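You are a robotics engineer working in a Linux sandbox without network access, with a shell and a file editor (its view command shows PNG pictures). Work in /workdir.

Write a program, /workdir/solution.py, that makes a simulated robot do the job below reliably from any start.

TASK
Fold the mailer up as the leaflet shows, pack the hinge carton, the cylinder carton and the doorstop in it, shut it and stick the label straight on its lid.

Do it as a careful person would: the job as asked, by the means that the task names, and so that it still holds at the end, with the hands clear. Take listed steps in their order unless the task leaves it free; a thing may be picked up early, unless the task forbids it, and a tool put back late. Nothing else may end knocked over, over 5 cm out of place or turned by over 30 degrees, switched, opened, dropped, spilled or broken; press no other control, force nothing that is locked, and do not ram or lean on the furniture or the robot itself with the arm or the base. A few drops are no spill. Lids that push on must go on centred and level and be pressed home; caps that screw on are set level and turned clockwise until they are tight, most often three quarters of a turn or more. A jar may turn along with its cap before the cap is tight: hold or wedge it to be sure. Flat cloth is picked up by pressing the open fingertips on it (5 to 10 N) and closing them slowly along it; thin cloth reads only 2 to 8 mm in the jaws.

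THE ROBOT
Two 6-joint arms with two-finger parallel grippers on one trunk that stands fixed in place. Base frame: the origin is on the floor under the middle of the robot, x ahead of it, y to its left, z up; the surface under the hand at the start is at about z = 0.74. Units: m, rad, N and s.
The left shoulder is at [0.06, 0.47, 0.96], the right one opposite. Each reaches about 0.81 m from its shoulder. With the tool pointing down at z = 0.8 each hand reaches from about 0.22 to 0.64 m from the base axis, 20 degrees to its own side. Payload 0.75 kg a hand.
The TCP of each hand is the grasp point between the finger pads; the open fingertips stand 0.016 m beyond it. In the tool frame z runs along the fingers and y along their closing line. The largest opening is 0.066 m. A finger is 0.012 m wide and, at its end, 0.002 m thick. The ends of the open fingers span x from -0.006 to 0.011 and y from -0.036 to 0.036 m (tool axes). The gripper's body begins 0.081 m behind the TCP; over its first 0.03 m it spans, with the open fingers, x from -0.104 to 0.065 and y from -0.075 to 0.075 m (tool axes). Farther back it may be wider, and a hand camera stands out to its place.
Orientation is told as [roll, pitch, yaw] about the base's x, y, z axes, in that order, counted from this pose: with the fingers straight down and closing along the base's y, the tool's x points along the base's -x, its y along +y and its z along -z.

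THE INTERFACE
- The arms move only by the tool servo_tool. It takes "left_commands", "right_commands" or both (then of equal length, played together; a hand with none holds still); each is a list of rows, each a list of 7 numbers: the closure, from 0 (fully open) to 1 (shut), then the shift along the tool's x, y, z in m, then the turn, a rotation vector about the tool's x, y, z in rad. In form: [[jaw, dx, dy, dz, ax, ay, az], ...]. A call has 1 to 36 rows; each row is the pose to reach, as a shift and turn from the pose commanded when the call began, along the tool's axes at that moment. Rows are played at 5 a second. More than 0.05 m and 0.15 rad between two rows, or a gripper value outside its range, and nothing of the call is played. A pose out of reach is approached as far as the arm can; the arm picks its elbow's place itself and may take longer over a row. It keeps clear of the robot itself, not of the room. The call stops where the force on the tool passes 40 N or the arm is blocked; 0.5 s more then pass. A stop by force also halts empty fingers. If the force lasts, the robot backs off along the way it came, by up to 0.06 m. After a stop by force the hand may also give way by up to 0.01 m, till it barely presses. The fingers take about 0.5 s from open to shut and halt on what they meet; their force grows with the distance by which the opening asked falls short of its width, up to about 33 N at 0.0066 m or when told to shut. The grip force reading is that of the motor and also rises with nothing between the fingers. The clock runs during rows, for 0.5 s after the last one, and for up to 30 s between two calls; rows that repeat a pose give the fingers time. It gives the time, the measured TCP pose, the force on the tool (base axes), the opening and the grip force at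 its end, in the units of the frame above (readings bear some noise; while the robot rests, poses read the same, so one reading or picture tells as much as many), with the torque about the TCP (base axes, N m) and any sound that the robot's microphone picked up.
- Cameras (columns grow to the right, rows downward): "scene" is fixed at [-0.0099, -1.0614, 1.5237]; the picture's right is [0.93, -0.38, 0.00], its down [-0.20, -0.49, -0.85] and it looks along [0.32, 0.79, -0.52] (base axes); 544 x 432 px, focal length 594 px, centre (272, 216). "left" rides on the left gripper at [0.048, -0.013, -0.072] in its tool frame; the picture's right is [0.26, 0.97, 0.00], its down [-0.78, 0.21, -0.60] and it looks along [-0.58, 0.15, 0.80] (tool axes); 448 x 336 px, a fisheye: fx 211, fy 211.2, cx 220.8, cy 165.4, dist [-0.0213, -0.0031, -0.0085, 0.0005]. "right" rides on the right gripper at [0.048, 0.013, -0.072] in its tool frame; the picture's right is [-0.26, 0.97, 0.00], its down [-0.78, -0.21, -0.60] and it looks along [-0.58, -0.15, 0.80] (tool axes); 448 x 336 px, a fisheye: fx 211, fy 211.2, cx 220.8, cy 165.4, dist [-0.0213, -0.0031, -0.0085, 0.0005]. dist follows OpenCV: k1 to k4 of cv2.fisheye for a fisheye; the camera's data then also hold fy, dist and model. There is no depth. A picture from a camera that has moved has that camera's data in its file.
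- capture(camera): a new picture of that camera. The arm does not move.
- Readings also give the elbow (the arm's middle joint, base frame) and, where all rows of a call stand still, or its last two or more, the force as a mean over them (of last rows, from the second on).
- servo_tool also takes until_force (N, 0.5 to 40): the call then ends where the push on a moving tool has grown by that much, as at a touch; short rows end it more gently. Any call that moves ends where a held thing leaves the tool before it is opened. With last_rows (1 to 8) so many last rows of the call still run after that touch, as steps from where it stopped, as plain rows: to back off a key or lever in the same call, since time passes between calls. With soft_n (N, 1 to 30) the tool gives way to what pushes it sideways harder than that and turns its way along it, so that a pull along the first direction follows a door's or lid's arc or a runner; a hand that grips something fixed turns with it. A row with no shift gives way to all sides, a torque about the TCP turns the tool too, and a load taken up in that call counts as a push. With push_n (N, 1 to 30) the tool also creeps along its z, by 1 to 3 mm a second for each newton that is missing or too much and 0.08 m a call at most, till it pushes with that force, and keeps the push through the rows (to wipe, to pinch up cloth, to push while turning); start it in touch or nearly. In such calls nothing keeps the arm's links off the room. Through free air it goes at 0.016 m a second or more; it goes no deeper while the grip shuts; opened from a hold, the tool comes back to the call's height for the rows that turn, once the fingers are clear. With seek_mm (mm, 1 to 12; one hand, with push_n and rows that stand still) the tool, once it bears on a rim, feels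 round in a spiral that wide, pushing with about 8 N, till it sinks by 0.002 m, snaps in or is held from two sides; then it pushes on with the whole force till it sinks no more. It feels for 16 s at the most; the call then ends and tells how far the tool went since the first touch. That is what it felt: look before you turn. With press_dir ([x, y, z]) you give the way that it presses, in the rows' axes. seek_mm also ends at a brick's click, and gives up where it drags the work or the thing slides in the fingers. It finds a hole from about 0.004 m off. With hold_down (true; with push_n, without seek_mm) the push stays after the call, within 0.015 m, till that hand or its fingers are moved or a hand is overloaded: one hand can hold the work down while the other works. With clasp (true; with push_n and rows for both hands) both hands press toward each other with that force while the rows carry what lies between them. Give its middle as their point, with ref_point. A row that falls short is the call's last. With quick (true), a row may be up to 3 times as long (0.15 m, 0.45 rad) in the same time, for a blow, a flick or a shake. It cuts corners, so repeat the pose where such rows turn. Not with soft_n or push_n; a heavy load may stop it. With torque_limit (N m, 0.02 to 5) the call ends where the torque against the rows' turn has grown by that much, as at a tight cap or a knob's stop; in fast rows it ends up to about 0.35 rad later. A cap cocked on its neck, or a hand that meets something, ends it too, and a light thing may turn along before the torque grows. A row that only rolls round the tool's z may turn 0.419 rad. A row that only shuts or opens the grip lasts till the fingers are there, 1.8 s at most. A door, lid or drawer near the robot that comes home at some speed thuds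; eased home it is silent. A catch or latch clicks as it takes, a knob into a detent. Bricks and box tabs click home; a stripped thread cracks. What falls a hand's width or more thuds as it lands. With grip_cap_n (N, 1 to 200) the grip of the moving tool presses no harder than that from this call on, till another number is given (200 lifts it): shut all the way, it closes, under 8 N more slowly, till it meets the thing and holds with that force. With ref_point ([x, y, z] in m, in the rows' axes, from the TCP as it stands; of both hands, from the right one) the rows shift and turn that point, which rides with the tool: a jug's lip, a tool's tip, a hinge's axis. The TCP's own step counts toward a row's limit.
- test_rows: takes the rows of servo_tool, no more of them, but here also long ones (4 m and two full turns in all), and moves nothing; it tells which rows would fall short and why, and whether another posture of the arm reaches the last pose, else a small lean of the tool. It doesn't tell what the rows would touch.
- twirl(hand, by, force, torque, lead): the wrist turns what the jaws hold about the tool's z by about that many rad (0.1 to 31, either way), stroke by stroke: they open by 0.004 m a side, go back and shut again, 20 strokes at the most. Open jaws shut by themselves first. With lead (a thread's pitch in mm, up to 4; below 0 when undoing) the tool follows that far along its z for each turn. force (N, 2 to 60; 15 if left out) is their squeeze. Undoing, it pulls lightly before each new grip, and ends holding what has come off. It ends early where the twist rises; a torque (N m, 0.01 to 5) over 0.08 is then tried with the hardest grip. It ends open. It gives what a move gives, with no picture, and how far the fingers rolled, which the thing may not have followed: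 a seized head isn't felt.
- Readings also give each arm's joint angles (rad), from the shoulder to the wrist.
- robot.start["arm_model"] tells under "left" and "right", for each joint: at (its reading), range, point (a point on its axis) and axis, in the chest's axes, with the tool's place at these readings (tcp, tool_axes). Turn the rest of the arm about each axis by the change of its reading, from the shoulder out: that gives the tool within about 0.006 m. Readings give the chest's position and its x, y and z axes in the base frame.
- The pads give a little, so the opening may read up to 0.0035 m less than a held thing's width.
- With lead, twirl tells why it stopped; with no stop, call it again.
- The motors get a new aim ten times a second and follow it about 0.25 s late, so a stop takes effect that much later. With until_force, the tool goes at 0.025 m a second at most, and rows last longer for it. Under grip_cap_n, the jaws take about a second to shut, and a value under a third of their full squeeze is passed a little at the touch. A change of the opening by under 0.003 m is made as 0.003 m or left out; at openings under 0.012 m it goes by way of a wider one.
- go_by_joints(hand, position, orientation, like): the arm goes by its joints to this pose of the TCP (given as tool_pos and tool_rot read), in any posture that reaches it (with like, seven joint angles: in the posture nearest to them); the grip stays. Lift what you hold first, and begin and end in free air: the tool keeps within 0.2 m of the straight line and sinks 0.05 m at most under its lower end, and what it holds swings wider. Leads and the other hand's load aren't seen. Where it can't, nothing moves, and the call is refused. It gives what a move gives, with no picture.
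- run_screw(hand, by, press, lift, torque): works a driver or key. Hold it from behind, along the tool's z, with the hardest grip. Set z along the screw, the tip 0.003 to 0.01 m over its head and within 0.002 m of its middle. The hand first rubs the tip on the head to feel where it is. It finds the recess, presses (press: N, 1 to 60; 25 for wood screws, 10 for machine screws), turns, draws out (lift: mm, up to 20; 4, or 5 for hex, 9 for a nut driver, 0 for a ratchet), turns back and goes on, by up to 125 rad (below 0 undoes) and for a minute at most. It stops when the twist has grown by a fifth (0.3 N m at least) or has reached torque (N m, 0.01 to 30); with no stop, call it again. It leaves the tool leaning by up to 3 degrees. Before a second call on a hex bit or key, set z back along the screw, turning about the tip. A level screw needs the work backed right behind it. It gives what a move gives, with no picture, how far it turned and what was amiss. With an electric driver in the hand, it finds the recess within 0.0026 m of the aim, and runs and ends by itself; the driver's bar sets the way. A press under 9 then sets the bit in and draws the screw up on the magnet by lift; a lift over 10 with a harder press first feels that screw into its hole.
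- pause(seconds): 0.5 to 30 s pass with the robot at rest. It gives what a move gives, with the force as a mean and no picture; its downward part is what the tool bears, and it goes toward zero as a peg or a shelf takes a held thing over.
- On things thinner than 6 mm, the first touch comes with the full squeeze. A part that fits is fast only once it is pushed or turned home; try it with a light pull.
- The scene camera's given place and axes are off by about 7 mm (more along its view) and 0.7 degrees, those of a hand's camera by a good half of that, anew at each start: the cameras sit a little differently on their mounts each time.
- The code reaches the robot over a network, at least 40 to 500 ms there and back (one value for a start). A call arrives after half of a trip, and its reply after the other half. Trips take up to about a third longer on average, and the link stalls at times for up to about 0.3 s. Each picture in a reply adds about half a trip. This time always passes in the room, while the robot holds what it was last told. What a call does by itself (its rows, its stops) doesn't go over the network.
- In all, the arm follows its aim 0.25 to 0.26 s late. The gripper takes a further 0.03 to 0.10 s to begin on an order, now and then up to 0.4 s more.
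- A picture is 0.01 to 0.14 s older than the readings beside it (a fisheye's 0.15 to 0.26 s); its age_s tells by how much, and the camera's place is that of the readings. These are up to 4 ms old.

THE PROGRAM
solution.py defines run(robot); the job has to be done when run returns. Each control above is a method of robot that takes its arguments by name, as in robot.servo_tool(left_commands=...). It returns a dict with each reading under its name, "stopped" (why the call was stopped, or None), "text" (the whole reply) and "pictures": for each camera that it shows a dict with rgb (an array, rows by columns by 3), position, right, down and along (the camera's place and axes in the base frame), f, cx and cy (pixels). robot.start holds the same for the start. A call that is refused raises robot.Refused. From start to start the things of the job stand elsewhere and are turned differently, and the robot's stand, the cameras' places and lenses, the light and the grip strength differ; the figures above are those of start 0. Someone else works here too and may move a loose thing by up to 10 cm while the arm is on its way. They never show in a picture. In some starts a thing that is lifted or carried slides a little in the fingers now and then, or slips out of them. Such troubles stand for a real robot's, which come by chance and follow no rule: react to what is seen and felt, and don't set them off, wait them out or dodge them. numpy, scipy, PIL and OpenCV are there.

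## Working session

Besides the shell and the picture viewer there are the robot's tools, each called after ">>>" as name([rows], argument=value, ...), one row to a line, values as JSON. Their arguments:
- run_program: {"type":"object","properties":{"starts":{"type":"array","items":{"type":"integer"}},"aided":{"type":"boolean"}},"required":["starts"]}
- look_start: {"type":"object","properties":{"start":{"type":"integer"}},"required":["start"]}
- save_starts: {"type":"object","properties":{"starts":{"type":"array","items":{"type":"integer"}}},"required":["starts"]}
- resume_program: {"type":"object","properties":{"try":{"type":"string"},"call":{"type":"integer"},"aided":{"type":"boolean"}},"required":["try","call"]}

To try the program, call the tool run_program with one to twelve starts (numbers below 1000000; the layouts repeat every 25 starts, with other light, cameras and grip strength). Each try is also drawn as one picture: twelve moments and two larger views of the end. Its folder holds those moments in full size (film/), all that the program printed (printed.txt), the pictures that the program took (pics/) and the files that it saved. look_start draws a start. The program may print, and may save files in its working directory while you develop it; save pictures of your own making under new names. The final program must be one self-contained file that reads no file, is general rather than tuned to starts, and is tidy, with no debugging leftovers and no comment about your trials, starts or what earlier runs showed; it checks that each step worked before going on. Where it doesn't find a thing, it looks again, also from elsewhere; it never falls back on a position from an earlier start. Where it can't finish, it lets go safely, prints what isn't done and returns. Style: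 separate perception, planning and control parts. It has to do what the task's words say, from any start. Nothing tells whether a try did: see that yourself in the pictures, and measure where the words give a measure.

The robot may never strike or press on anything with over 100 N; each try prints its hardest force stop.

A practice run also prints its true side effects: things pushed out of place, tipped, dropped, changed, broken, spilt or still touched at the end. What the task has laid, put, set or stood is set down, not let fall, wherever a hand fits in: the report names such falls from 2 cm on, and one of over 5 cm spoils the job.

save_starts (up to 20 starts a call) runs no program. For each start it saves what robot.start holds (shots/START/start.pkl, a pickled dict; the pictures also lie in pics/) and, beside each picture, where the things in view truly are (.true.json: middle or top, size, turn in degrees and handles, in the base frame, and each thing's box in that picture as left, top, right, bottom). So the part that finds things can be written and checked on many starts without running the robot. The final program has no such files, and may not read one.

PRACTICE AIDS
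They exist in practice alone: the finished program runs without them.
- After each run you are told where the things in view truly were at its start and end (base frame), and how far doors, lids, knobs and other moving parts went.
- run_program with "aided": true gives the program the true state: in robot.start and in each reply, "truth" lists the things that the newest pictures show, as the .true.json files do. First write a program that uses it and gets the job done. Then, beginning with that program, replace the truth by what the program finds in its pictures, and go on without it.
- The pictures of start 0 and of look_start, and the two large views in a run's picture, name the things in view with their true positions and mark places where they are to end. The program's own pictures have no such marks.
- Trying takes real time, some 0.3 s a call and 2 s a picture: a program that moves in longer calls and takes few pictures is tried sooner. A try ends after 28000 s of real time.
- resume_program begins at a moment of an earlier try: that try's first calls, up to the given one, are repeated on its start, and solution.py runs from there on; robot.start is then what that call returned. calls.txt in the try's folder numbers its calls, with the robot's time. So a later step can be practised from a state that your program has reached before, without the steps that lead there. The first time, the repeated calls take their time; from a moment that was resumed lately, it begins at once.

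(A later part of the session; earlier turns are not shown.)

```bash
cd /workdir; cat src/a_geometry.py
```

```text
"""Fold a roll-end mailer, pack three things in it, shut it and stick a label on its lid.

Parts: geometry (arms, cameras, the card), perception, control, planning, and the job itself.
Lengths are in metres and angles in radians, unless a name or a comment says mm or degrees.
"""
import heapq
import re

import cv2
import numpy as np
from scipy.ndimage import gaussian_filter, map_coordinates
from scipy.spatial import ConvexHull
from scipy.spatial.transform import Rotation

# ======================================================================================
# Geometry
# ======================================================================================

HANDS = ("left", "right")
SIDE = {"left": 1, "right": -1}
OTHER = {"left": "right", "right": "left"}
EX, EY, EZ = np.eye(3)
MM, DEG = 0.001, np.pi / 180
TABLE_Z = 0.74
TOOL_DOWN = np.diag([-1.0, 1.0, -1.0])
TIP = np.array([5.0, 0.0, 16.0]) * MM       # the point between the fingertips, from the TCP
MAX_OPENING = 0.066


class Setback(Exception):
    """A step that could not be done."""


def unit(v):
    v = np.asarray(v, float)
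    return v / (np.linalg.norm(v, axis=-1, keepdims=True) + 1e-12)


def wrap(angle, period=2 * np.pi):
    return (angle + period / 2) % period - period / 2


def skew(v):
    return np.array([[0, -v[2], v[1]], [v[2], 0, -v[0]], [-v[1], v[0], 0]])


def turn(rotvec):
    angle = np.sqrt(rotvec[0] ** 2 + rotvec[1] ** 2 + rotvec[2] ** 2)
    if angle < 1e-9:
        return np.eye(3)
    k = skew(rotvec) / angle
    return np.eye(3) + np.sin(angle) * k + (1 - np.cos(angle)) * k @ k


def rotvec(matrix):
    return Rotation.from_matrix(matrix).as_rotvec()


class Pose:
    """A rigid transform; `a @ b` chains two, `a(points)` maps points."""

    def __init__(self, p=(0, 0, 0), R=None):
        self.p = np.array(p, float)
        self.R = np.eye(3) if R is None else np.array(R, float)

    def __matmul__(self, other):
        return Pose(self.p + self.R @ other.p, self.R @ other.R)

    def __call__(self, points):
        return np.asarray(points, float) @ self.R.T + self.p

    def inverse(self):
        return Pose(-self.R.T @ self.p, self.R.T)

    def shifted(self, by):
        return Pose(self.p + by, self.R)

    def toward(self, other, share):
        spin = turn(rotvec(self.R.T @ other.R) * share)
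        return Pose(self.p + (other.p - self.p) * share, self.R @ spin)

    def gap(self, other):
        """Distance and angle to another pose."""
        return np.linalg.norm(other.p - self.p), np.linalg.norm(rotvec(self.R.T @ other.R))


class Hold(Pose):
    """A pose of the point between a gripper's fingertips, and the opening between them."""

    def __init__(self, pose, opening):
        super().__init__(pose.p, pose.R)
        self.opening = opening

    def moved(self, transform):
        return Hold(transform @ self, self.opening)

    def shifted(self, by):
        return Hold(super().shifted(by), self.opening)

    def backed(self, by):
        return self.shifted(-self.R[:, 2] * by)

    def opened(self, opening):
        return Hold(self, opening)

    def toward(self, other, share):
        return Hold(super().toward(other, share), self.opening + (other.opening - self.opening) * share)

    def sided(self, hand):
        """A hold given for the left hand, for either hand."""
        flip = np.array([1, SIDE[hand], 1])
        return Hold(Pose(self.p * flip, self.R * np.outer(flip, flip)), self.opening)


def about(point, spin):
    """The transform that turns by a rotation vector about a point."""
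    R = turn(spin)
    return Pose(point - R @ point, R)


def on_table(x, y, yaw):
    return Pose((x, y, TABLE_Z), turn(EZ * yaw))


def tool_axes(pointing, looking):
    """Tool axes with the fingers along `pointing` and the camera facing nearest to `looking`."""
    z = unit(pointing)
    x = -unit(looking - z * (z @ looking))
    return np.column_stack([x, np.cross(z, x), z])


def leaning(heading, tilt, looking):
    """Tool axes with the fingers tilted from straight down toward `heading` (all in degrees)."""
    ahead = turn(EZ * heading * DEG) @ EX
    return turn(np.cross(ahead, EZ) * tilt * DEG) @ turn(EZ * looking * DEG) @ TOOL_DOWN


class Kinematics:
    """The six joints of one arm, from the robot's own description of it."""

    JOINTS = [0, 1, 3, 4, 5, 6]

    def __init__(self, model, chest):
        pick = lambda key: np.array(model[key], float)[self.JOINTS]
        self.home, self.limits = pick("at"), pick("range")
        self.points, self.axes = pick("point") + chest, unit(pick("axis"))
        axes = Rotation.from_matrix(np.array(model["tool_axes"]).T).as_matrix()
        self.tool = Pose(np.array(model["tcp"]) + chest, axes)

    def chain(self, q):
        """The TCP's pose, and a point and the axis of each joint."""
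        R, t = np.eye(3), np.zeros(3)
        points, axes = np.empty((6, 3)), np.empty((6, 3))
        for i in range(6):
            points[i], axes[i] = R @ self.points[i] + t, R @ self.axes[i]
            R = R @ turn(self.axes[i] * (q[i] - self.home[i]))
            t = points[i] - R @ self.points[i]
        return Pose(t, R) @ self.tool, points, axes

    def forward(self, q):
        return self.chain(q)[0]

    def jacobian(self, q, point=None):
        pose, points, axes = self.chain(q)
        point = pose.p if point is None else point
        return np.vstack([np.cross(axes, point - points).T, axes.T])

    def inverse(self, goal, near=None):
        """The joint angles that reach a pose, or None: those next to `near`, else with the wrist bent down."""
        q = self._solve(goal, self.home if near is None else near)
        if q is not None and near is None:
            q[3:] = wrap(q[3:] if wrap(q[4]) > 0 else q[3:] * (1, -1, 1) + (np.pi, 0, np.pi))
        return q if q is not None and (self.limits[:, 0] < q).all() and (q < self.limits[:, 1]).all() else None

    def _solve(self, goal, q):
        q = np.array(q, float)
        for _ in range(40):
            pose, points, axes = self.chain(q)
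            error = np.r_[goal.p - pose.p, rotvec(goal.R @ pose.R.T)]
            if np.abs(error).max() < 5e-5:
                return q
            J = np.vstack([np.cross(axes, pose.p - points).T, axes.T])
            step = np.linalg.solve(J.T @ J + 1e-5 * np.eye(6), J.T @ error)
            q = q + step * min(1, 0.5 / np.abs(step).max())
            q[2] = max(q[2], 0.1)
        return None


class Lens:
    """A pinhole or fisheye camera model; points and rays are in the camera's axes."""

    def __init__(self, data):
        self.focal = np.array([data["f"], data.get("fy", data["f"])], float)
        self.centre = np.array([data["cx"], data["cy"]], float)
        self.dist = np.array(data["dist"], float) if data.get("model") == "fisheye" else None

    def _stretch(self, angle):
        a2 = angle * angle
        return 1 + a2 * (self.dist[0] + a2 * (self.dist[1] + a2 * (self.dist[2] + a2 * self.dist[3])))

    def project(self, points):
        xy, z = points[..., :2], points[..., 2:]
        if self.dist is None:
            return self.centre + self.focal * xy / np.maximum(z, 1e-3)
        radius = np.linalg.norm(xy, axis=-1, keepdims=True) + 1e-12
        angle = np.arctan2(radius, z)
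        return self.centre + self.focal * xy / radius * angle * self._stretch(np.minimum(angle, 1.2))

    def rays(self, pixels):
        xy = (np.asarray(pixels, float) - self.centre) / self.focal
        if self.dist is None:
            return unit(np.concatenate([xy, np.ones_like(xy[..., :1])], -1))
        radius = np.linalg.norm(xy, axis=-1, keepdims=True) + 1e-12
        angle = radius
        for _ in range(8):
            angle = radius / self._stretch(np.minimum(angle, 1.2))
        return np.concatenate([np.sin(angle) * xy / radius, np.cos(angle)], -1)


def block(x, y, z):
    return np.array([(a, b, c) for a in x for b in y for c in z], float) * MM


def gripper_parts(opening):
    """Convex pieces of the gripper, as corner points in the frame of the fingertips."""
    parts = []
    for side in (1, -1):
        sections = (((-5, 5), 2, 0), ((-24, 14), 20, -46), ((-35, 25), 28, -68))
        finger = np.vstack([block(x, (0, side * thick), (z,)) for x, thick, z in sections])
        parts.append(finger + EY * side * opening / 2)
        parts.append(block((-28, 20), (0, side * 30), (-68, -90)) + EY * side * opening / 2)
    parts.append(block((-40, 30), (-76, 76), (-84, -128)))
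    parts.append(block((-35, 25), (-30, 30), (-128, -240)))
    parts.append(block((-110, -40), (-22, 22), (-95, -143)))
    parts.append(block((30, 60), (-25, 25), (-78, -108)))
    return parts


def box_cloud(corners, step=0.02):
    """Points all over a box given by its eight corners, in the order of `block`."""
    spans = corners[[4, 2, 1]] - corners[0]
    shares = np.stack(np.meshgrid(*(np.linspace(0, 1, int(np.linalg.norm(span) / step) + 2) for span in spans)), -1)
    shares = shares.reshape(-1, 3)
    return corners[0] + shares[((shares == 0) | (shares == 1)).any(1)] @ spans


CARD = 2.8 * MM          # thickness of the card
HINGES = ["front", "back", "lid", "tuck"] + [
    f"{hand} {part}" for hand in HANDS
    for part in ("front ear", "back ear", "outer", "top", "inner", "wing")]


class Panel:
    """One stiff piece of the blank. It is described as it lies flat, in the mailer's frame:
    the origin under the middle of the floor, x toward the lid, y to the left."""

    def __init__(self, name, parent, hinge, outward, outline):
        self.name, self.parent = name, parent
        self.outward = np.array([*outward, 0.0])
        self.pivot = np.array([*hinge, 0.0]) * MM + EZ * CARD / 2
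        self.axis = np.cross(self.outward, EZ)
        flat = np.array(outline, np.float32)
        hull = cv2.convexHull(flat, clockwise=False)[:, 0].astype(float) * MM
        along = unit(np.roll(hull, -1, 0) - hull)
        self.normals = np.column_stack([along[:, 1], -along[:, 0]])
        self.offsets = (self.normals * hull).sum(1)
        self.corners = np.column_stack([hull, np.full(len(hull), CARD / 2)])
        grid = np.mgrid[-0.126:0.3:0.014, -0.238:0.24:0.014, CARD / 2:CARD].reshape(3, -1).T
        rim = [np.linspace(a, b, int(np.linalg.norm(b - a) / 0.01) + 1, endpoint=False)
               for a, b in zip(self.corners, np.roll(self.corners, -1, 0))]
        self.cloud = np.vstack(rim + [grid[self.outside_by(grid) < -0.004]])

    def outside_by(self, flat_points):
        """How far points of the panel's plane lie outside its outline."""
        return (flat_points[..., :2] @ self.normals.T - self.offsets).max(-1)


def make_panels():
    def both(half):
        return half + [(x, -y) for x, y in half]

    panels = [
        Panel("floor", None, (0, 0), (0, 0), both([(-61.5, 103.2), (61.5, 103.2)])),
        Panel("front", "floor", (-61.5, 0), (-1, 0), both([(-61.5, 100), (-124.5, 100)])),
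        Panel("back", "floor", (61.5, 0), (1, 0), both([(61.5, 100), (124.7, 100)])),
        Panel("lid", "back", (124.7, 0), (1, 0), both([(124.7, 92), (244.3, 92)])),
        Panel("tuck", "lid", (244.3, 0), (1, 0),
              both([(244.3, 87), (278, 87), (289, 84), (297, 76), (300, 65)]))]
    ear = [(65, 100), (65, 152), (68.5, 155.4), (107.4, 155.4), (120.5, 132.6), (122.8, 100)]
    wing = [(127, 92), (128, 100), (131.5, 108.5), (137.5, 116.5), (145.5, 123.7),
            (162.6, 136.3), (177.5, 145), (218.5, 145), (237, 92)]
    for hand, s in SIDE.items():
        def add(part, parent, hinge, outline):
            panels.append(Panel(f"{hand} {part}", parent, (0, s * hinge), (0, s),
                                [(x, s * y) for x, y in outline]))

        def band(x0, y0, x1, y1):
            return [(-x0, y0), (x0, y0), (x1, y1), (-x1, y1)]

        add("front ear", "front", 100, [(-x, y) for x, y in ear])
        add("back ear", "back", 100, ear)
        add("outer", "floor", 103.2, band(62.5, 103.2, 62.5, 166.4))
        add("top", f"{hand} outer", 166.4, band(58.3, 166.4, 58.3, 173.3))
        add("inner", f"{hand} top", 173.3, band(58.3, 173.3, 55.3, 232.6))
        add("wing", "lid", 92, wing)
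    return {panel.name: panel for panel in panels}


PANELS = make_panels()


class Mailer:
    """The mailer's shape: where its floor lies and how far each crease is folded."""

    def __init__(self, place, angles):
        self.place = np.array(place, float)
        self.angle = dict(angles)
        self.base = on_table(*self.place)
        self.frame = {"floor": self.base}
        for name in HINGES:
            panel = PANELS[name]
            self.frame[name] = self.frame[panel.parent] @ about(panel.pivot, panel.axis * self.angle[name])

    def folded(self, changes):
        """The same mailer with some creases at other angles (in degrees)."""
        return Mailer(self.place, {**self.angle, **{k: v * DEG for k, v in changes.items()}})

    def degrees(self, name):
        return self.angle[name] / DEG

    def hinge(self, name):
        return self.frame[name](PANELS[name].pivot), self.frame[name].R @ PANELS[name].axis

    def corners(self, name):
        return self.frame[name](PANELS[name].corners)

    def cloud(self):
        return np.vstack([self.frame[name](panel.cloud) for name, panel in PANELS.items()])

    def cast(self, origin, rays):
        """For each panel (rows) and ray (columns), the distance at which the ray meets it."""
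        hits = np.full((len(PANELS), len(rays)), np.inf)
        for row, (name, panel) in enumerate(PANELS.items()):
            frame = self.frame[name]
            start, way = frame.R.T @ (origin - frame.p), rays @ frame.R
            face = CARD if start[2] > CARD / 2 else 0.0
            reach = (face - start[2]) / np.where(np.abs(way[:, 2]) < 1e-9, 1e-9, way[:, 2])
            inside = (reach > 0) & (panel.outside_by(start + way * reach[:, None]) < 0)
            hits[row, inside] = reach[inside]
        return hits


def carried_by(name):
    """The creases that move a panel."""
    return [] if name == "floor" else [name] + carried_by(PANELS[name].parent)
```

```bash
cd /workdir; cat src/d_planning.py; cat dev/steps.py; cat solution.py
```

```text
# ======================================================================================
# Planning
# ======================================================================================

class Obstacles:
    """A cloud of points that a hand has to keep clear of, besides the table and the robot's stand."""

    STAND_X, STAND_Z = 0.175, 0.86
    PLANES = [np.unique(ConvexHull(part).equations.round(5), axis=0) for part in gripper_parts(0)]
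    LOAD = block((-48, 48), (-30, 30), (-20, 8))

    def __init__(self, clouds, loaded=False):
        self.points = np.vstack([np.empty((0, 3)), *clouds])
        self.loaded = loaded

    def clearance(self, hold, table=True):
        """How far a gripper at this hold is from the nearest obstacle (below 0: in it)."""
        parts = gripper_parts(hold.opening) + [self.LOAD] * self.loaded
        corners = hold(np.vstack(parts))
        least = np.maximum(corners[:, 0] - self.STAND_X, corners[:, 2] - self.STAND_Z).min() + 0.02
        least = min(least, 0.06, corners[:, 2].min() - TABLE_Z if table else 1.0)
        points = hold.inverse()(self.points)
        points = points[(np.abs(points - (-0.025, 0, -0.115)) < (0.145, 0.135, 0.185)).all(1)]
        for k, part in enumerate(parts):
            gaps = np.maximum(part.min(0) - points, points - part.max(0)).max(1)
            if k in (0, 2):
                near = points[gaps < least] - EY * (1 - k) * hold.opening / 2
                gaps = np.maximum(gaps[gaps < least], (near @ self.PLANES[k][:, :3].T + self.PLANES[k][:, 3]).max(1))
            least = gaps.min(initial=least)
        return least


def arm_cloud(estimator, hand, q, opening):
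    """Points on a gripper and its forearm."""
    hold = estimator.tip(hand, q)
    parts = gripper_parts(opening)
    fingers = [np.linspace(part[:4], part[-4:], 5).reshape(-1, 3) for part in parts[0:3:2]]
    joints = estimator.kinematics[hand].chain(q)[1]
    forearm = np.linspace(joints[2], joints[4], 16)[:, None] + np.vstack([np.eye(3), -np.eye(3)]) * 0.03
    return np.vstack([hold(np.vstack(fingers + [box_cloud(part) for part in parts[4:]])), forearm.reshape(-1, 3)])


def find_route(estimator, hand, start, goal, opening, obstacles, margin):
    """Joint readings, from `start` to `goal`, between which the hand can move straight with room to spare."""
    def hold(q):
        return Hold(estimator.tip(hand, q), opening)

    nodes, ends = [start, goal], [hold(start), hold(goal)]
    tight = [min(obstacles.clearance(end), margin) - 1.5 * MM for end in ends]
    for q, end in zip((start, goal), ends):
        out, other = EY * SIDE[hand], ends[end is ends[0]]
        shifts = [EZ * 0.04, EZ * 0.09, EZ * 0.15, -end.R[:, 2] * 0.05, -end.R[:, 2] * 0.1,
                  out * 0.1, out * 0.2, out * 0.1 + EZ * 0.08, out * 0.2 + EZ * 0.08,
                  -EX * 0.04 + EZ * 0.08, -EX * 0.06 + out * 0.12 + EZ * 0.08, other.p - end.p + EZ * 0.08,
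                  np.array([0.33, SIDE[hand] * 0.3, 0.92]) - end.p]
        found = (estimator.joints_for(hand, end.shifted(shift), q) for shift in shifts)
        nodes += [q for q in found if q is not None and q[2] > 0.25 and obstacles.clearance(hold(q)) > margin * 0.8]

    def length(a, b):
        return np.linalg.norm((a - b) * (0.5, 0.5, 0.35, 0.15, 0.25, 0.12))

    def free(a, b):
        shares = np.linspace(0, 1, int(length(a, b) / 0.015) + 3)[1:-1]
        for share in shares[np.argsort(np.arange(len(shares)) % 4, kind="stable")]:
            q = a + (b - a) * share
            wanted = min(margin * 0.8, *(room + 0.12 * length(q, end) for room, end in zip(tight, (start, goal))))
            if obstacles.clearance(hold(q)) < wanted:
                return False
        return True

    queue, reached = [(0.0, 0.0, [0])], set()
    while queue:
        _, cost, path = heapq.heappop(queue)
        last = nodes[path[-1]]
        if path[-1] in reached or (len(path) > 1 and not free(nodes[path[-2]], last)):
            continue
        if path[-1] == 1:
            return [nodes[k] for k in path]
        reached.add(path[-1])
        for k, node in enumerate(nodes):
            if k not in reached:
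                further = cost + length(last, node) + 0.01
                heapq.heappush(queue, (further + length(node, goal), further, path + [k]))
    return None


# Strokes are laid out for the left hand, in the mailer's frame, in mm and degrees.

def at(point, axes, opening=66.0, finger=0):
    """The hold that puts one fingertip (+1 or -1 along the tool's y), or their middle, at a point."""
    middle = np.asarray(point, float) - axes[:, 1] * finger * opening / 2
    return Hold(Pose(middle * MM, axes), opening * MM)


def resting(hold, z):
    """The same hold at the height at which its lowest point is at z."""
    return hold.shifted(EZ * (z * MM - hold(np.vstack(gripper_parts(hold.opening)))[:, 2].min()))


def on_panel(name, angles, pose, opening):
    """A hold that rides on a panel, given as if the blank lay flat."""
    shape = Mailer((0, 0, 0), {hinge: angles.get(hinge, 0) * DEG for hinge in HINGES})
    return Hold(shape.base.inverse() @ shape.frame[name] @ pose, opening * MM)


class Flap:
    """A flap with a level crease, worked by a hand whose jaws close across that crease."""

    def __init__(self, crease, outward, length, looking, forward=0):
        self.forward = forward
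        self.crease, self.outward, self.length, self.looking = np.array([*crease, 0.0]), outward, length, looking
        self.finger = int(np.sign(self.axes(0)[:, 1] @ outward))

    def axes(self, tilt, forward=0):
        return turn(np.cross(EZ, self.outward) * tilt * DEG) @ leaning(0, forward, self.looking)

    def point(self, radius, angle, behind=1.4):
        """A point at or `behind` the middle of the card when the flap is folded up by `angle`."""
        c, s = np.cos(angle * DEG), np.sin(angle * DEG)
        return self.crease + self.outward * (radius * c + behind * s) + EZ * (1.4 + radius * s - behind * c)

    def outer_finger(self, point, tilt, opening=66.0):
        return at(point, self.axes(tilt, self.forward), opening, self.finger)

    def prise(self, forward, top, jaws=66.0):
        """One finger on the table at the flap's edge, one on the card behind its crease; then rock."""
        corner = EZ * 5 * np.sin(forward * DEG)
        anchor = self.crease + self.outward * (self.length + 1 - jaws) + EZ * 2.8

        def edge(gap, z):
            return at(self.point(self.length + gap, 0) + EZ * z + corner, self.axes(7, forward), jaws, self.finger)

        def rocked(angle):
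            span = self.point(self.length + 1, angle) - anchor
            tilt = -np.arctan2(span[2], span @ self.outward) / DEG
            return at(anchor + corner, self.axes(tilt, forward), np.linalg.norm(span), -self.finger)

        return ([edge(12, 70), edge(8, 8)], [edge(5, -1), edge(-1, -1)],
                [rocked(angle) for angle in np.linspace(0, top, 8)])

    def scoop(self, tilt, opening):
        """Slide the outer finger along the table under the raised edge."""
        return [resting(self.outer_finger(self.point(self.length + gap, 0), tilt, opening), z)
                for gap, z in ((15, 45), (13, 7), (8, -0.5), (-6, -0.5))]


WALL_SIDE = {"back": 1, "front": -1}
# How the ear is bent and how the fingers swivel on it (degrees), at each angle of its wall.
WALL_ANGLES = (0, 22, 44, 66, 88, 110, 132, 146)
EAR_BEND = (45, 45, 30, 15, 0, -15, -30, -38)
EAR_SWIVEL = {"back": (0, 15, 30, 45, 45, 45, 45, 45), "front": (-8, 10, 29, 43, 47, 52, 52, 52)}


def ear_flap(wall):
    s = WALL_SIDE[wall]
    return Flap((s * 95, 100), EY, 55.4, 180 if s > 0 else 0, EAR_SWIVEL[wall][0])


def ear_pinch(wall, angle, opening=0.0):
    """The hold on an ear by which its wall is folded to `angle`."""
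    s = WALL_SIDE[wall]
    bend, swivel = (np.interp(angle, WALL_ANGLES, table) for table in (EAR_BEND, EAR_SWIVEL[wall]))
    axes = turn(-EZ * s * swivel * DEG) @ leaning(-90, 90, ear_flap(wall).looking)
    pose = Pose(np.array([s * 97, 126, 1.4]) * MM, axes)
    return on_panel(f"left {wall} ear", {wall: angle, f"left {wall} ear": bend}, pose, opening)


def inner_wall_hold(z):
    return at((0, 212, z), leaning(-90, 8, 90))


def ear_sweep(wall, wall_angle, last=140):
    """Shut fingers push an ear in from behind."""
    s, ear = WALL_SIDE[wall], f"left {wall} ear"
    axes = leaning(-90, 42, 180) if s > 0 else leaning(-92, 45, 0)

    def key(angle, behind):
        point = Pose(np.array([s * 90, 141, -behind]) * MM)
        return Hold(Pose(on_panel(ear, {wall: wall_angle, ear: angle}, point, 0).p, axes), 0.0)

    first = key(0, 36)
    return [first.backed(0.05), first] + [key(angle, np.interp(angle, (10, 90), (14, 3)))
                                          for angle in np.linspace(10, last, 7)]


SIDE_WALL = Flap((0, 103.2), EY, 129.4, 0)


def front_hold(x=-61.5, z=36, opening=0):
    """The hold on the front wall from above."""
    return at((x, 58, z), leaning(0, 0, 90), opening)


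def side_lift():
    """One finger goes under the side's raised edge and stands the side up."""
    def key(radius, angle, tilt, forward):
        return at(SIDE_WALL.point(radius, angle, 2) - EX * 10, SIDE_WALL.axes(tilt, forward), 50, SIDE_WALL.finger)

    under = [key(150, 25, 38, 0), key(146, 5.5, 38, 0), key(114, 7, 38, 0)]
    rise = [key(113, *row) for row in ((18, 38, 0), (32, 38, 0), (46, 35, 3), (60, 28, 10), (74, 22, 18), (88, 20, 22))]
    away = [key(113, 65, 24, 15), key(113, 45, 30, 8), key(160, 40, 30, 8)]
    return under, rise, away


def ear_clamp(wall_angle, ear_angle=68):
    """Level fingers bear on the back ear's corner and draw its wall up, till they lie across both ears."""
    angles = {"back": wall_angle, "left back ear": ear_angle}
    x, y, z = on_panel("left back ear", angles, Pose(np.array([107.4, 155.4, 1.4]) * MM), 0).p / MM
    axes = leaning(-90, 75, -90)
    bearing = np.array([x - 8, y, z + 9 * np.tan(max(wall_angle - 60, 0) * DEG)])
    return at(bearing - axes @ (13, 0, -38), axes, 4)


def side_roll():
    """The inner fingertip stands the side up and rolls it over; then the jaws close on the double wall."""
    def key(y, z, tilt, forward, opening):
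        return at((-7, y, z), SIDE_WALL.axes(tilt, forward), opening, -SIDE_WALL.finger)

    def rolled(angle, radius, tilt, opening):
        c, s = np.cos(angle * DEG), np.sin(angle * DEG)
        return key(103.2 - 3.5 * (1 - c) - radius * s + 3 * c, 64.6 + 3.5 * s + radius * c + 3 * s,
                   tilt, 22, opening)

    stand = [key(*SIDE_WALL.point(radius, angle, 4)[1:], tilt, forward, 8) for radius, angle, tilt, forward
             in ((160, 32, 42, 0), (122, 30, 42, 0), (120, 45, 40, 2), (118, 60, 30, 10), (117, 75, 22, 18))]
    roll = [rolled(*row) for row in ((0, 54, 20, 8), (25, 52, 18, 8), (50, 49, 15, 25), (75, 47, 10, 55),
                                     (100, 47, 5, 60), (120, 49, 0, 56), (138, 52, 0, 45), (152, 54, 0, 36))]
    return stand, roll, at((-7, 99.8, 17), SIDE_WALL.axes(0, 22), 0)


def on_tuck(lid, tuck, radius, axes, opening, y=40, behind=-1.4):
    """A hold at a point of the tuck flap, `radius` from its crease."""
    point = Pose(np.array([244.3 + radius, y, -behind]) * MM)
    return Hold(Pose(on_panel("tuck", {"back": 89, "lid": lid, "tuck": tuck}, point, 0).p, axes), opening * MM)


def tuck_fork(lid, tuck, radius, opening):
    """The jaws straddle the tuck flap from its free edge."""
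    return on_tuck(lid, tuck, radius, leaning(0, lid + tuck - 1, -90), opening, 62)


def wing_sweep(last=155):
    """Shut fingers push a wing in from behind."""
    axes = leaning(-78, 55, 0)

    def key(angle, behind):
        point = Pose(np.array([196, 132, -behind]) * MM)
        return Hold(Pose(on_panel("left wing", {"back": 89, "left wing": angle}, point, 0).p, axes), 0.0)

    first = key(0, 26)
    return [first.backed(0.05), first] + [key(angle, np.interp(angle, (10, 90), (14, 3)))
                                          for angle in np.linspace(10, last, 7)]


def lid_stroke():
    """A fingertip on the tuck flap swings the lid down and leads the flap in behind the front wall."""
    return [on_tuck(lid, tuck, radius, leaning(0, tilt, 0), 0, 0, behind) for lid, tuck, radius, behind, tilt in (
        (-10, 58, 38, 30, 22), (0, 58, 38, 2, 22), (15, 64, 38, 2, 22), (30, 70, 39, 2, 27), (42, 80, 41, 2, 35),
        (50, 95, 43, 2, 42), (55, 112, 43, 2, 45), (62, 114, 42, 2, 45), (70, 114, 32, 2, 45))]
from harness import *
L,R='left','right'
def wall(rig,x,w,h=L):
    F=ear_flap(w); n=f'{h} {w} ear'
    P=Flap(F.crease[:2],EY,55.4,0)
    fw=15 if w=='back' else 0; x.to(h,P.prise(fw,35)[0][0]); x.see(h,slide=.004)
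    x.prise(h,P,fw,35); x.see(h,{n:6},slide=.003)
    s=F.scoop(42,30); x.to(h,s[0]); x.go(h,s[1:2]); x.go(h,s[2:],speed=.03,touching=True); print('scoop',x.at(h),s[-1].p*1e3,rig.arms[h].force)
    e=EAR_BEND[0]
    x.go(h,[F.outer_finger(F.point(r,a),45,30) for r,a in ((49,15),(48,28),(42,38))]+[F.outer_finger(F.point(28,e-1),e,30)],speed=.04)
    x.go(h,[ear_pinch(w,0,5)],speed=.04,rest=2); x.ang('pinched')
    for K in((11,22,33,44),(55,66),(77,88,99,110),(121,132),(139,146)):
        x.go(h,[ear_pinch(w,k,5) for k in K],speed=.05,spin=.4,touching=True); x.ang(f'{K[-1]}')
    x.go(h,[ear_pinch(w,k,10) for k in (132,110,88,77)],speed=.05,spin=.4); k=ear_pinch(w,77,14)
    x.go(h,[k,k.backed(.045),k.backed(.045).shifted(EZ*.06)],speed=.08); x.shot('free',(h,'scene'))
def ear(rig,x,w,h,ang):
    K=ear_sweep(w,ang); x.to(h,K[0]); x.go(h,K[1:],speed=.07); x.shot('ear',(h,'scene'))
    x.go(h,[K[-3],K[-3].backed(.07)],speed=.12)
def hold(rig,x,h):
    x.to(h,inner_wall_hold(70)); x.see(h,slide=.004); x.go(h,[inner_wall_hold(12)]); x.push(h,[resting(inner_wall_hold(0),2.8)],10,speed=.03); z=x.at(h); rig.felt(h,TABLE_Z+CARD); print('felt',z,x.at(h),rig.arms[h].force)
def side(rig,x,h):
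    x.prise(h,SIDE_FLAP,0,42,61); s,r=side_lift(); x.to(h,s[0]); x.go(h,s[1:2]); x.go(h,s[2:],speed=.03,touching=True); print('scoop',x.at(h),s[-1].p*1e3,rig.arms[h].force)
    x.go(h,r,speed=.06); x.shot('up',(h,'scene'))
    for k in side_roll():
        x.go(h,[k],speed=.05,touching=True,grip_cap_n=15,rest=1); x.shot(f'{k.opening*1e3:.0f}',(h,'scene'))
def sweep(rig,x,w,h,ang,last,shot=False):
    K=ear_sweep(w,ang,last); x.to(h,K[0],.15); x.go(h,K[1:],speed=.07); x.ang('ear')
    x.go(h,[K[-3],K[-4],K[-4].backed(.07)],speed=.12); x.ang('rest')
def roll(rig,x,h):
    s,r,e=side_roll()
    x.go(h,r[1:],speed=.05,touching=True); x.shot('roll',(h,'scene'))
    x.go(h,[e.shifted(-EY*.005).opened(.018),e],speed=.03,touching=True,rest=3); x.ang('shut')
    for t in (-6,-12):
        x.go(h,[at((-7,99.8,17),SIDE_WALL.axes(t,22),0)],spin=.15,touching=True,rest=2); x.ang(f't{t}')
    x.go(h,[e]); k=e.opened(.04); x.go(h,[k,k.backed(.09)]); x.shot('free',(h,'scene'))
SIZE={'hinge carton':(85,52,18),'cylinder carton':(75,42,20),'doorstop':(38,38,20)}
def pack(rig,x,name,pos,yaw,y,nudge=0,fw=8):
    w,hh=SIZE[name][1:]; best=None
    for look in (yaw,yaw+180) if name!='doorstop' else range(0,360,15):
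        g=Hold(Pose((pos[0],pos[1],TABLE_Z+.005),leaning(look+180,fw,look)),.066); q=x.est.joints_for(L,g)
        if q is not None and q[2]>.25 and (best is None or q[2]>best[0]): best=(q[2],g)
    g=best[1]; x.to(L,g.shifted(EZ*.04),world=True); rig.settle(L,g.shifted(EZ*.03)); x.shot('over',(L,)); rig.move({L:[g]},speed=.06,rest=1)
    print('grip',rig.grip(L,SHUT,grip_cap_n=10),(rig.tip(L).p-g.p)*1e3); rig.move({L:[g.shifted(EZ*.12).opened(0)]}); x.shot('held',(L,))
    k=lambda y,z,o=0:at((2,y,z),leaning(0,fw,180),o)
    x.to(L,k(y,90).shifted(-EX*.01),loaded=True); x.go(L,[k(y,80),k(y,25)]); rig.settle(L,x.W(L,k(y,25))); x.go(L,[k(y,5)],speed=.04,touching=True,rest=1); x.shot('down',(L,'scene'))
    x.go(L,[k(y,7,w+6)],speed=.5,rest=2); x.go(L,[k(y,40,w+6)],speed=.08)
    if nudge:
        s=np.sign(nudge); x.go(L,[k(y-s*(w/2+14),40)]); x.go(L,[k(y-s*(w/2+14),9),k(y+nudge-s*(w/2+6),9),k(y-s*(w/2+6),9)],speed=.05)
    x.go(L,[k(y/2,100,66).shifted(-EX*.02)]); x.shot('set',(L,)); t=rig.robot.truth; m=t['mailer']; B=on_table(*m['centre'][:2],(m['yaw']+90)*DEG).inverse()
    print({n:(B(t[n]['centre'])*1e3,t[n]['yaw']-m['yaw']-90) for n in SIZE if n in t})
def fork(rig,x,h):
    k=tuck_fork(0,0,20,60); x.to(h,k.shifted(EY*.065),.2); x.go(h,[k,tuck_fork(0,0,-8,60)]); x.go(h,[tuck_fork(0,0,-8,5)],rest=1)
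def wing(rig,x,h,last=155):
    K=wing_sweep(last); x.to(h,K[0],.16); x.go(h,K[1:],speed=.07); x.shot('wing',(h,'scene'))
    x.go(h,[K[-3],K[-4],K[-4].backed(.07)],speed=.12); x.ang('rest')
def spread(rig,x,o=52):
    k=lambda z,o=0:at((2,-6,z),leaning(0,5,180),o)
    x.to(L,k(70)); x.go(L,[k(30)]); x.go(L,[k(8)],speed=.06); x.go(L,[k(8,o)],speed=.04,rest=2); x.go(L,[k(10,o-10),k(100,o-10).shifted(-EX*.02)]); x.go(L,[k(100,66).shifted(-EX*.02)]); x.shot('spread',(L,))
    t=rig.robot.truth; m=t['mailer']; B=on_table(*m['centre'][:2],(m['yaw']+90)*DEG).inverse()
    print({n:(B(t[n]['centre'])*1e3,t[n]['yaw']-m['yaw']-90) for n in SIZE if n in t})
import sys; sys.path.insert(0,'/workdir/dev')
from steps import *
def run(robot):
    rig=restore(robot,'049','one'); x=X(rig); o=np.array([.0047,.0037]); see=lambda *a,**k:(x.est.expect(a[1],8),x.est.loosen(.004,.02),x.est.observe(rig.look(a[0])),print(x.est.mailer.place*[1e3,1e3,57.3],x.est.mailer.degrees('lid')))
    see(R,{'lid':0})
    pack(rig,x,'cylinder carton',np.array([.471,.327])+o,-37,-43); spread(rig,x)
    pack(rig,x,'doorstop',np.array([.607,.208])+o,-25,-6,0,12); save(rig,rig,'packed')
    x.to(L,at((-20,160,170),leaning(0,10,180))); see(R,{'lid':0})
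    fork(rig,x,R); wing(rig,x,L); save(rig,rig,'wing1'); x.est.expect({'left wing':80},5)
    x.go(R,[tuck_fork(0,0,-8,40),tuck_fork(0,0,20,40),tuck_fork(0,0,20,40).shifted(EY*.1)])
    fork(rig,x,L); wing(rig,x,R); x.est.expect({'right wing':80},5); x.go(R,[wing_sweep()[0].shifted(EY*.05)]); save(rig,rig,'wing2')
    x.go(L,[tuck_fork(0,0,14,6)])
    x.go(L,[tuck_fork(l,t,14,6) for l,t in ((-8,22),(-15,45),(-22,65),(-30,85),(-33,100),(-35,118))],speed=.06,spin=.4); x.shot('tuck',(L,'scene'))
    x.go(L,[tuck_fork(l,t,14,6) for l,t in ((-25,90),(-10,70),(10,60))],speed=.06,spin=.4); x.go(L,[tuck_fork(10,60,14,30),tuck_fork(10,60,75,30)]); x.shot('free',(L,R,'scene')); save(rig,rig,'tucked')
```

```bash
cd /workdir; cat src/b_perception.py
```

```text
# ======================================================================================
# Perception
# ======================================================================================

def sample(image, pixels, fill=0.0):
    return map_coordinates(image, [pixels[..., 1], pixels[..., 0]], order=1, cval=fill)


class View:
    """A picture, with the best estimate of where its camera stood."""

    def __init__(self, name, data, joints, grippers):
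        self.name, self.joints, self.grippers = name, joints, grippers
        self.lens = Lens(data)
        axes = np.column_stack([data["right"], data["down"], data["along"]])
        self.told = Pose(data["position"], Rotation.from_matrix(axes).as_matrix())
        self.pose = self.told
        self.rgb = np.asarray(data["rgb"], np.float32)
        r, g, b = (gaussian_filter(self.rgb[..., k], 0.6) for k in range(3))
        self.tone = r - 0.65 * g
        self.bright = np.maximum(np.maximum(r, g), b)
        self.redness, self.yellowness = (r - g) / (r + g + 8), (g - b) / (g + b + 8)
        self.card = ((self.redness > -0.04) & (self.redness < 0.25) & (r > 45)
                     & (self.redness + self.yellowness > 0.13))
        self.table = (self.redness < -0.08) & (self.yellowness > -0.1) & (self.yellowness < 0.2)
        self.hidden = self.bright < 16

    def project(self, points):
        return self.lens.project(self.pose.inverse()(points))

    def rays(self, pixels):
        return self.lens.rays(pixels) @ self.pose.R.T

    def at_height(self, pixels, z):
        rays = self.rays(pixels)
        return self.pose.p + rays * (z - self.pose.p[2]) / np.minimum(rays[..., 2:], -1e-3)

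    def hide_grippers(self, tips):
        """Mask what the grippers cover, given the poses of their fingertips."""
        cover = np.zeros(self.tone.shape, np.uint8)
        for hand, tip in tips.items():
            parts = gripper_parts(self.grippers[hand])
            for part in parts[:4] if hand == self.name else parts:
                points = self.pose.inverse()(tip(part))
                if hand != self.name and points[:, 2].min() < 0.01:
                    continue
                shares = np.linspace(0, 1, 5)[:, None, None, None]
                points = (points[:, None] * shares + points[None] * (1 - shares)).reshape(-1, 3)
                pixels = self.lens.project(points[points[:, 2] > -0.01]).clip(-2000, 2000)
                if len(pixels) > 2:
                    cv2.fillConvexPoly(cover, cv2.convexHull(pixels.astype(np.int32)), 1)
        cover = cv2.dilate(cover, np.ones((9, 9))) > 0
        grey = (np.abs(self.redness) < 0.07) & (np.abs(self.redness + self.yellowness) < 0.12)
        body = (grey & (self.bright < 110)) | (self.bright < 16)
        body |= cover & ~self.table & ((self.bright < 85) | ~self.card)
        body = cv2.morphologyEx(body.astype(np.uint8), cv2.MORPH_OPEN, np.ones((4, 4)))
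        self.hidden = cv2.dilate(body, np.ones((3, 3))) > 0

    def seen(self, pixels):
        return sample(self.hidden.astype(np.float32), pixels, 1.0) < 0.2


class Rim:
    """Points spaced along the outlines of all panels and slots of the flat blank."""

    STEP = 5 * MM

    def __init__(self):
        names, points, outward = [], [], []
        for name, panel in PANELS.items():
            corners = panel.corners
            lines = list(zip(corners, np.roll(corners, -1, 0)))
            if name == "floor":
                for sx in (1, -1):
                    for sy in (1, -1):
                        a, b, c, d = (np.array([sx * x, sy * y, 0]) * MM + EZ * CARD / 2
                                      for x, y in ((20, 93), (45, 93), (45, 98), (20, 98)))
                        lines += [(b, a), (a, d), (c, b)] if sx * sy > 0 else [(a, b), (d, a), (b, c)]
            for a, b in lines:
                count = max(1, int(np.linalg.norm(b - a) / self.STEP))
                for share in (np.arange(count) + 0.5) / count:
                    point = a + (b - a) * share
                    notch = point[0] < -0.124 and abs(point[1]) < 0.014
                    tab = abs(point[1]) > 0.232 and 0.017 < abs(point[0]) < 0.046
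                    if not notch and not tab:
                        names.append(name)
                        points.append(point)
                        outward.append(np.cross(unit(b - a), EZ))
        self.row = np.array([list(PANELS).index(name) for name in names])
        self.points, self.outward = np.array(points), np.array(outward)
        self.moved_by = np.array([[hinge in carried_by(name) for hinge in HINGES] for name in names])
        self.slot = (self.row == 0) & (np.abs(self.points[:, 0]) < 0.05) & (np.abs(self.points[:, 1]) < 0.1)


RIM = Rim()


class Edges:
    """The edges that a mailer of a given shape would show in a view."""

    def __init__(self, mailer, view, only=None):
        eye = view.pose.p
        index = np.arange(len(RIM.row)) if only is None else np.flatnonzero(only)
        row = RIM.row[index]
        Rs = np.array([frame.R for frame in (mailer.frame[name] for name in PANELS)])
        ps = np.array([mailer.frame[name].p for name in PANELS])
        normal = Rs[row, :, 2]
        points = np.einsum("nij,nj->ni", Rs[row], RIM.points[index]) + ps[row]
        outward = np.einsum("nij,nj->ni", Rs[row], RIM.outward[index])
        facing = (unit(eye - points) * normal).sum(1)
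        points = points + normal * np.sign(facing)[:, None] * CARD / 2
        pixels = view.project(points)
        along = unit(view.project(points + np.cross(normal, outward) * 1e-4) - pixels)
        across = np.column_stack([-along[:, 1], along[:, 0]])
        across *= np.sign(((view.project(points + outward * 1e-4) - pixels) * across).sum(1))[:, None]
        keep = view.seen(pixels) & (np.abs(facing) > 0.15)
        index, row, points, pixels, across, normal = (
            v[keep] for v in (index, row, points, pixels, across, normal))
        depth = np.linalg.norm(points - eye, axis=1)
        own = np.arange(len(PANELS))[:, None] == row
        inside = np.where(own, np.inf, mailer.cast(eye, view.rays(pixels - across * 1.0)))
        beyond = np.where(own, np.inf, mailer.cast(eye, view.rays(pixels + across * 3.0)))
        behind, neighbour = beyond.min(0), Rs[beyond.argmin(0), :, 2]
        outline = np.isinf(behind)
        flush = (np.abs((neighbour * normal).sum(1)) > 0.85) & (np.abs(behind - depth) < 0.02)
        keep = (inside.min(0) > depth - 0.002) & (outline | (~flush & (behind > depth - 0.006)))
        keep &= ~(RIM.slot[index] & ~outline)
        self.index, self.points, self.pixels, self.across, self.outline = (
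            v[keep] for v in (index, points, pixels, across, outline))

    def strength(self, view, offsets):
        """How much each place across each edge looks like that edge, from 0 to 1."""
        places = self.pixels[:, None] + offsets[None, :, None] * self.across[:, None]
        step = self.across[:, None]
        near, far = sample(view.tone, places - step * 0.7), sample(view.tone, places + step * 0.7)
        contrast = (near - far) / (sample(view.tone, places - step * 2).clip(0) + 25)
        inner = np.abs(near - far) / ((near + far).clip(0) / 2 + 25)
        card, table = view.card.astype(np.float32), view.table.astype(np.float32)
        from_card = sample(card, places - step * 2)
        to_card = np.minimum(sample(card, places + step * 2.5), sample(card, places + step * 5))
        to_table = np.maximum(sample(table, places + step * 2.5), sample(table, places + step * 5))
        to_other = np.where(RIM.slot[self.index, None], 1.0, (1 - to_card) * (0.5 + 0.5 * to_table))
        value = np.where(self.outline[:, None], contrast.clip(0) * 3 * to_other, inner * 5 * to_card)
        value *= from_card * view.seen(places + step * 2) * view.seen(places - step * 2)
        return value / (1 + value)

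    def search(self, view, reach):
        """The offset of the likeliest true edge from each expected one, and a weight for it."""
        offsets = np.arange(-np.ceil(reach.max()) - 1, np.ceil(reach.max()) + 1.01, 0.5)
        value = self.strength(view, offsets)
        mid, before, after = value[:, 1:-1], value[:, :-2], value[:, 2:]
        peak = (mid >= before) & (mid > after) & (np.abs(offsets[1:-1]) <= reach[:, None])
        best = (peak * mid * np.exp(-(offsets[1:-1] / reach[:, None]) ** 2)).argmax(1)
        rows = np.arange(len(best))
        a, b, c = before[rows, best], mid[rows, best], after[rows, best]
        offset = offsets[1:-1][best] + 0.25 * (a - c) / np.minimum(a - 2 * b + c, -1e-6)
        weight = peak[rows, best] * ((b - 0.2) / 0.25).clip(0, 1) * np.where(self.outline, 1.0, 0.5)
        return offset, weight

    def slopes(self, mailer, view):
        """How the edges move in the picture with the mailer's place, its creases and the camera."""
        moves = [view.project(self.points + axis * 1e-5) - self.pixels for axis in np.eye(3)]
        pull = np.column_stack([(move * self.across).sum(1) for move in moves]) / 1e-5
        columns = [pull[:, :2], np.cross(self.points - mailer.base.p, pull)[:, 2:]]
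        for k, name in enumerate(HINGES):
            pivot, axis = mailer.hinge(name)
            columns.append((np.cross(self.points - pivot, pull) @ axis * RIM.moved_by[self.index, k])[:, None])
        return np.hstack(columns + [-pull, -np.cross(self.points - view.pose.p, pull)])


def top_view(view, image, corner, size, cell, z):
    """An image of a view as seen from above: rows run along x, columns along y."""
    x, y = np.meshgrid(*(corner[k] + np.arange(size[k]) * cell for k in (0, 1)), indexing="ij")
    points = np.stack([x, y, np.full_like(x, z)], -1)
    pixels = view.project(points)
    ahead = (points - view.pose.p) @ view.pose.R[:, 2] > 0.02
    return sample(image.astype(np.float32), pixels) * (view.seen(pixels) & ahead)


def match_blank(views, yaws, near=None):
    """The place (x, y, yaw) where the flat blank best fits the views, and the share that fits."""
    cell, half = 4 * MM, 85
    corner, size = np.array([-0.25, -0.75]), (300, 376)
    plan = sum(top_view(v, v.card * 1.0 - v.table, corner, size, cell, TABLE_Z) for v in views).clip(-1, 1)
    plan = plan.astype(np.float32)
    best = (-np.inf, None, 0.0)
    for yaw in yaws:
        shape = np.zeros((2 * half + 1,) * 2, np.uint8)
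        for panel in PANELS.values():
            outline = (panel.corners @ turn(EZ * yaw).T)[:, 1::-1] / cell + half
            cv2.fillConvexPoly(shape, np.round(outline * 8).astype(np.int32), 1, shift=3)
        band = cv2.dilate(shape, np.ones((15, 15))) - cv2.erode(shape, np.ones((15, 15)))
        pattern = ((2.0 * shape - 1) * band + 0.3 * shape).astype(np.float32)
        score = cv2.matchTemplate(plan, pattern, cv2.TM_CCORR)
        xs, ys = (corner[k] + (np.arange(score.shape[k]) + half) * cell for k in (0, 1))
        if near is not None:
            score[np.hypot(xs[:, None] - near[0], ys[None] - near[1]) > near[2]] = -np.inf
        i, j = np.unravel_index(score.argmax(), score.shape)
        if score[i, j] > best[0]:
            best = (score[i, j], np.array([xs[i], ys[j], yaw]), score[i, j] / np.abs(pattern).sum())
    return best[1:]


class Estimator:
    """A Kalman filter over the mailer's shape and the errors of the arms' and cameras' readings."""

    SHAPE = 3 + len(HINGES)
    ARM_SPREAD = np.r_[np.array([1, 0.8, 0.8, 2.5, 2.5, 2.5]) * DEG,       # joint offsets
                       np.array([2, 2, 5]) * MM,                            # the arm's foot
                       np.array([1, 1, 3]) * MM,                            # the gripper on the wrist
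                       np.full(3, 3 * MM), np.full(3, 0.35 * DEG)]          # the camera on the gripper
    SCENE_SPREAD = np.r_[np.full(3, 8 * MM), np.full(3, 0.7 * DEG)]
    JITTER = np.r_[np.full(3, 0.8 * MM), np.full(3, 0.2 * DEG)]
    # Silhouettes of the open fingers as (x, z) in mm from the TCP: the camera's side, the far side.
    FINGERS = ([(28, -34), (10, 15.7), (0, 15.9), (-1.9, -39.7)],
               [(21.7, -22.4), (9.6, 16), (0.2, 16), (-9, -22)])

    def __init__(self, kinematics):
        self.kinematics = kinematics
        n, m = self.SHAPE, len(self.ARM_SPREAD)
        self.part = {"left": slice(n, n + m), "right": slice(n + m, n + 2 * m),
                     "scene": slice(n + 2 * m, n + 2 * m + 6)}
        spread = np.r_[0.03, 0.03, 0.1, np.full(len(HINGES), 1e-3),
                       self.ARM_SPREAD, self.ARM_SPREAD, self.SCENE_SPREAD]
        self.x, self.P = np.zeros(len(spread)), np.diag(spread ** 2)

    @staticmethod
    def shape(x):
        return Mailer(x[:3], zip(HINGES, x[3:]))

    @property
    def mailer(self):
        return self.shape(self.x)

    def _index(self, name):
        return 3 + HINGES.index(name)

    def doubt(self, name):
        """The standard deviation of a crease's angle, in degrees."""
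        k = self._index(name)
        return np.sqrt(self.P[k, k]) / DEG

    def _reset(self, k, value, spread):
        self.P[k, :] = self.P[:, k] = 0
        self.x[k], self.P[k, k] = value, spread ** 2

    def expect(self, angles, spread):
        """Take creases to be at about these angles, give or take `spread` (degrees)."""
        for name, angle in angles.items():
            self._reset(self._index(name), angle * DEG, spread * DEG)

    def expect_place(self, place, shift, spin):
        for k, spread in enumerate((shift, shift, spin)):
            self._reset(k, place[k], spread)

    def loosen(self, shift=0.0, spin=0.0, creases=None):
        """Allow for the mailer having slid, and for creases having moved (by degrees)."""
        self.P[[0, 1, 2], [0, 1, 2]] += np.array([shift, shift, spin]) ** 2
        for name, spread in (creases or {}).items():
            self.P[self._index(name), self._index(name)] += (spread * DEG) ** 2

    def fix_calibration(self):
        self.P[self.SHAPE:, :] = self.P[:, self.SHAPE:] = 0

    def raise_arm(self, hand, by):
        """Correct the height of a hand's fingertips, leaving its camera where it was."""
        e = self.x[self.part[hand]]
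        e[11] -= by
        e[14] += by

    def tool(self, hand, q):
        """Where the TCP truly is at these joint readings."""
        e = self.x[self.part[hand]]
        return self.kinematics[hand].forward(q + e[:6]).shifted(e[6:9]) @ Pose(e[9:12])

    def tip(self, hand, q):
        return self.tool(hand, q) @ Pose(TIP)

    def joints_for(self, hand, tip, near=None):
        """The joint readings at which the fingertips truly take a pose, or None."""
        e = self.x[self.part[hand]]
        goal = tip.shifted(-e[6:9]) @ Pose(-TIP - e[9:12])
        q = self.kinematics[hand].inverse(goal, None if near is None else near + e[:6])
        return None if q is None else q - e[:6]

    def _mount(self, view):
        """A hand camera's pose on its gripper."""
        e = self.x[self.part[view.name]]
        told = self.kinematics[view.name].forward(view.joints[view.name]).inverse() @ view.told
        return Pose(told.p + e[12:15], turn(e[15:18]) @ told.R)

    def place(self, view):
        """Set a view's camera pose; return how that pose depends on the state."""
        part = self.part[view.name]
        e, slopes = self.x[part], np.zeros((6, len(self.x)))
        if view.name == "scene":
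            view.pose = Pose(view.told.p + e[:3], turn(e[3:]) @ view.told.R)
            slopes[:, part] = np.eye(6)
        else:
            q = view.joints[view.name]
            tool = self.tool(view.name, q)
            view.pose = tool @ self._mount(view)
            joints = self.kinematics[view.name].jacobian(q + e[:6], view.pose.p - e[6:9])
            both = np.kron(np.eye(2), tool.R)
            slopes[:, part] = np.hstack([joints, np.eye(6)[:, :3], both[:, :3], both])
        view.hide_grippers({hand: self.tip(hand, view.joints[hand]) for hand in HANDS})
        return slopes

    def fit_fingers(self, views):
        """Find how a hand camera sits on its mount, from its pictures of the open fingers."""
        view = views[0]
        image = gaussian_filter(np.max([v.rgb.max(2) for v in views], 0).clip(0, 130), 0.6)
        shifts = np.mgrid[-22:22.1:0.5, -22:22.1:0.5].reshape(2, -1).T
        for outline, side in zip(self.FINGERS, (-SIDE[view.name], SIDE[view.name])):
            mount = self._mount(view)
            corners = np.array([(x, side * 32.7, z) for x, z in outline]) * MM
            pixels = view.lens.project(mount.inverse()(corners))
            points, normals = [], []
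            for a, b in zip(pixels[:-1], pixels[1:]):
                length, along = np.linalg.norm(b - a), unit(b - a)
                normal = np.array([-along[1], along[0]])
                normal *= np.sign(normal @ (a + b - pixels[0] - pixels[-1]))
                for point in a + np.arange(1.5, length - 1, 1.5)[:, None] * along:
                    if np.linalg.norm(point - pixels[1]) < 35:
                        points.append(point)
                        normals.append(normal)
            places, normals = shifts[:, None] + np.array(points), np.array(normals) * 0.7
            shift = shifts[(sample(image, places + normals) - sample(image, places - normals)).mean(1).argmax()]
            end = corners[1:3].mean(0)
            H, first = np.zeros((2, len(self.x))), self.part[view.name].start + 12
            for k, d in enumerate(np.eye(6) * 1e-5):
                moved = Pose(mount.p + d[:3], turn(d[3:]) @ mount.R)
                H[:, first + k] = (view.lens.project(moved.inverse()(end))
                                   - view.lens.project(mount.inverse()(end))) / 1e-5
            gain = self.P @ H.T @ np.linalg.inv(H @ self.P @ H.T + np.eye(2) * 0.6 ** 2)
            self.x, self.P = self.x + gain @ shift, self.P - gain @ H @ self.P

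    def observe(self, view, start=None):
        """Fit the mailer to a view. Return the share of its expected outline that was found.
        `start` is a first guess of the camera's error, as a shift and a turn."""
        n = self.SHAPE
        A = np.vstack([np.eye(len(self.x))[:n], self.place(view)])
        S = A @ self.P @ A.T + np.diag(np.r_[np.full(n, 1e-10), self.JITTER ** 2])
        prior, camera = np.linalg.inv(S), view.pose
        z, fitted = np.zeros(n + 6), S
        if start is not None:
            z[n:] = start
        for loose in (1.0, 0.6, 0.35, 0.2, 0.1, 0.0, 0.0):
            mailer = self.shape(self.x[:n] + z[:n])
            view.pose = Pose(camera.p + z[n:n + 3], turn(z[n + 3:]) @ camera.R)
            edges = Edges(mailer, view)
            if len(edges.index) < 12:
                view.pose = camera
                return 0.0
            J = edges.slopes(mailer, view)
            spread = np.sqrt(((J @ (S * loose ** 2 + fitted * (loose < 1))) * J).sum(1))
            reach = (2.5 * spread + 2.5).clip(0, 8 + 24 * loose)
            offset, weight = edges.search(view, reach)
            scale, step = np.maximum(reach / 4, 0.8), np.zeros(n + 6)
            for _ in range(6):
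                miss = offset - J @ step
                w = weight / (1 + (miss / scale / 1.5) ** 2) ** 2 / (2.5 * scale) ** 2
                fitted = np.linalg.inv(J.T @ (J * w[:, None]) + prior)
                step = fitted @ (J.T @ (w * offset) - prior @ z)
            z = z + step
        self.edges, self.found = edges, (weight > 0.2) & (np.abs(miss) < 1.6)
        share = self.found[edges.outline].sum() / (edges.outline.sum() + 5)
        if share > 0.4:
            gain = self.P @ A.T @ prior
            self.x, self.P = self.x + gain @ z, self.P - gain @ (S - fitted) @ gain.T
        else:
            view.pose = camera
        return share

    def observe_flat(self, view):
        """As observe, for the flat blank and a camera whose pose may still be far off."""
        self.place(view)
        x, y, yaw = self.x[:3]
        seen, _ = match_blank([view], yaw + np.arange(-10, 11, 2.5) * DEG, (x, y, 0.06))
        fix = on_table(x, y, yaw) @ on_table(*seen).inverse()
        return self.observe(view, np.r_[fix(view.pose.p) - view.pose.p, rotvec(fix.R)])
```

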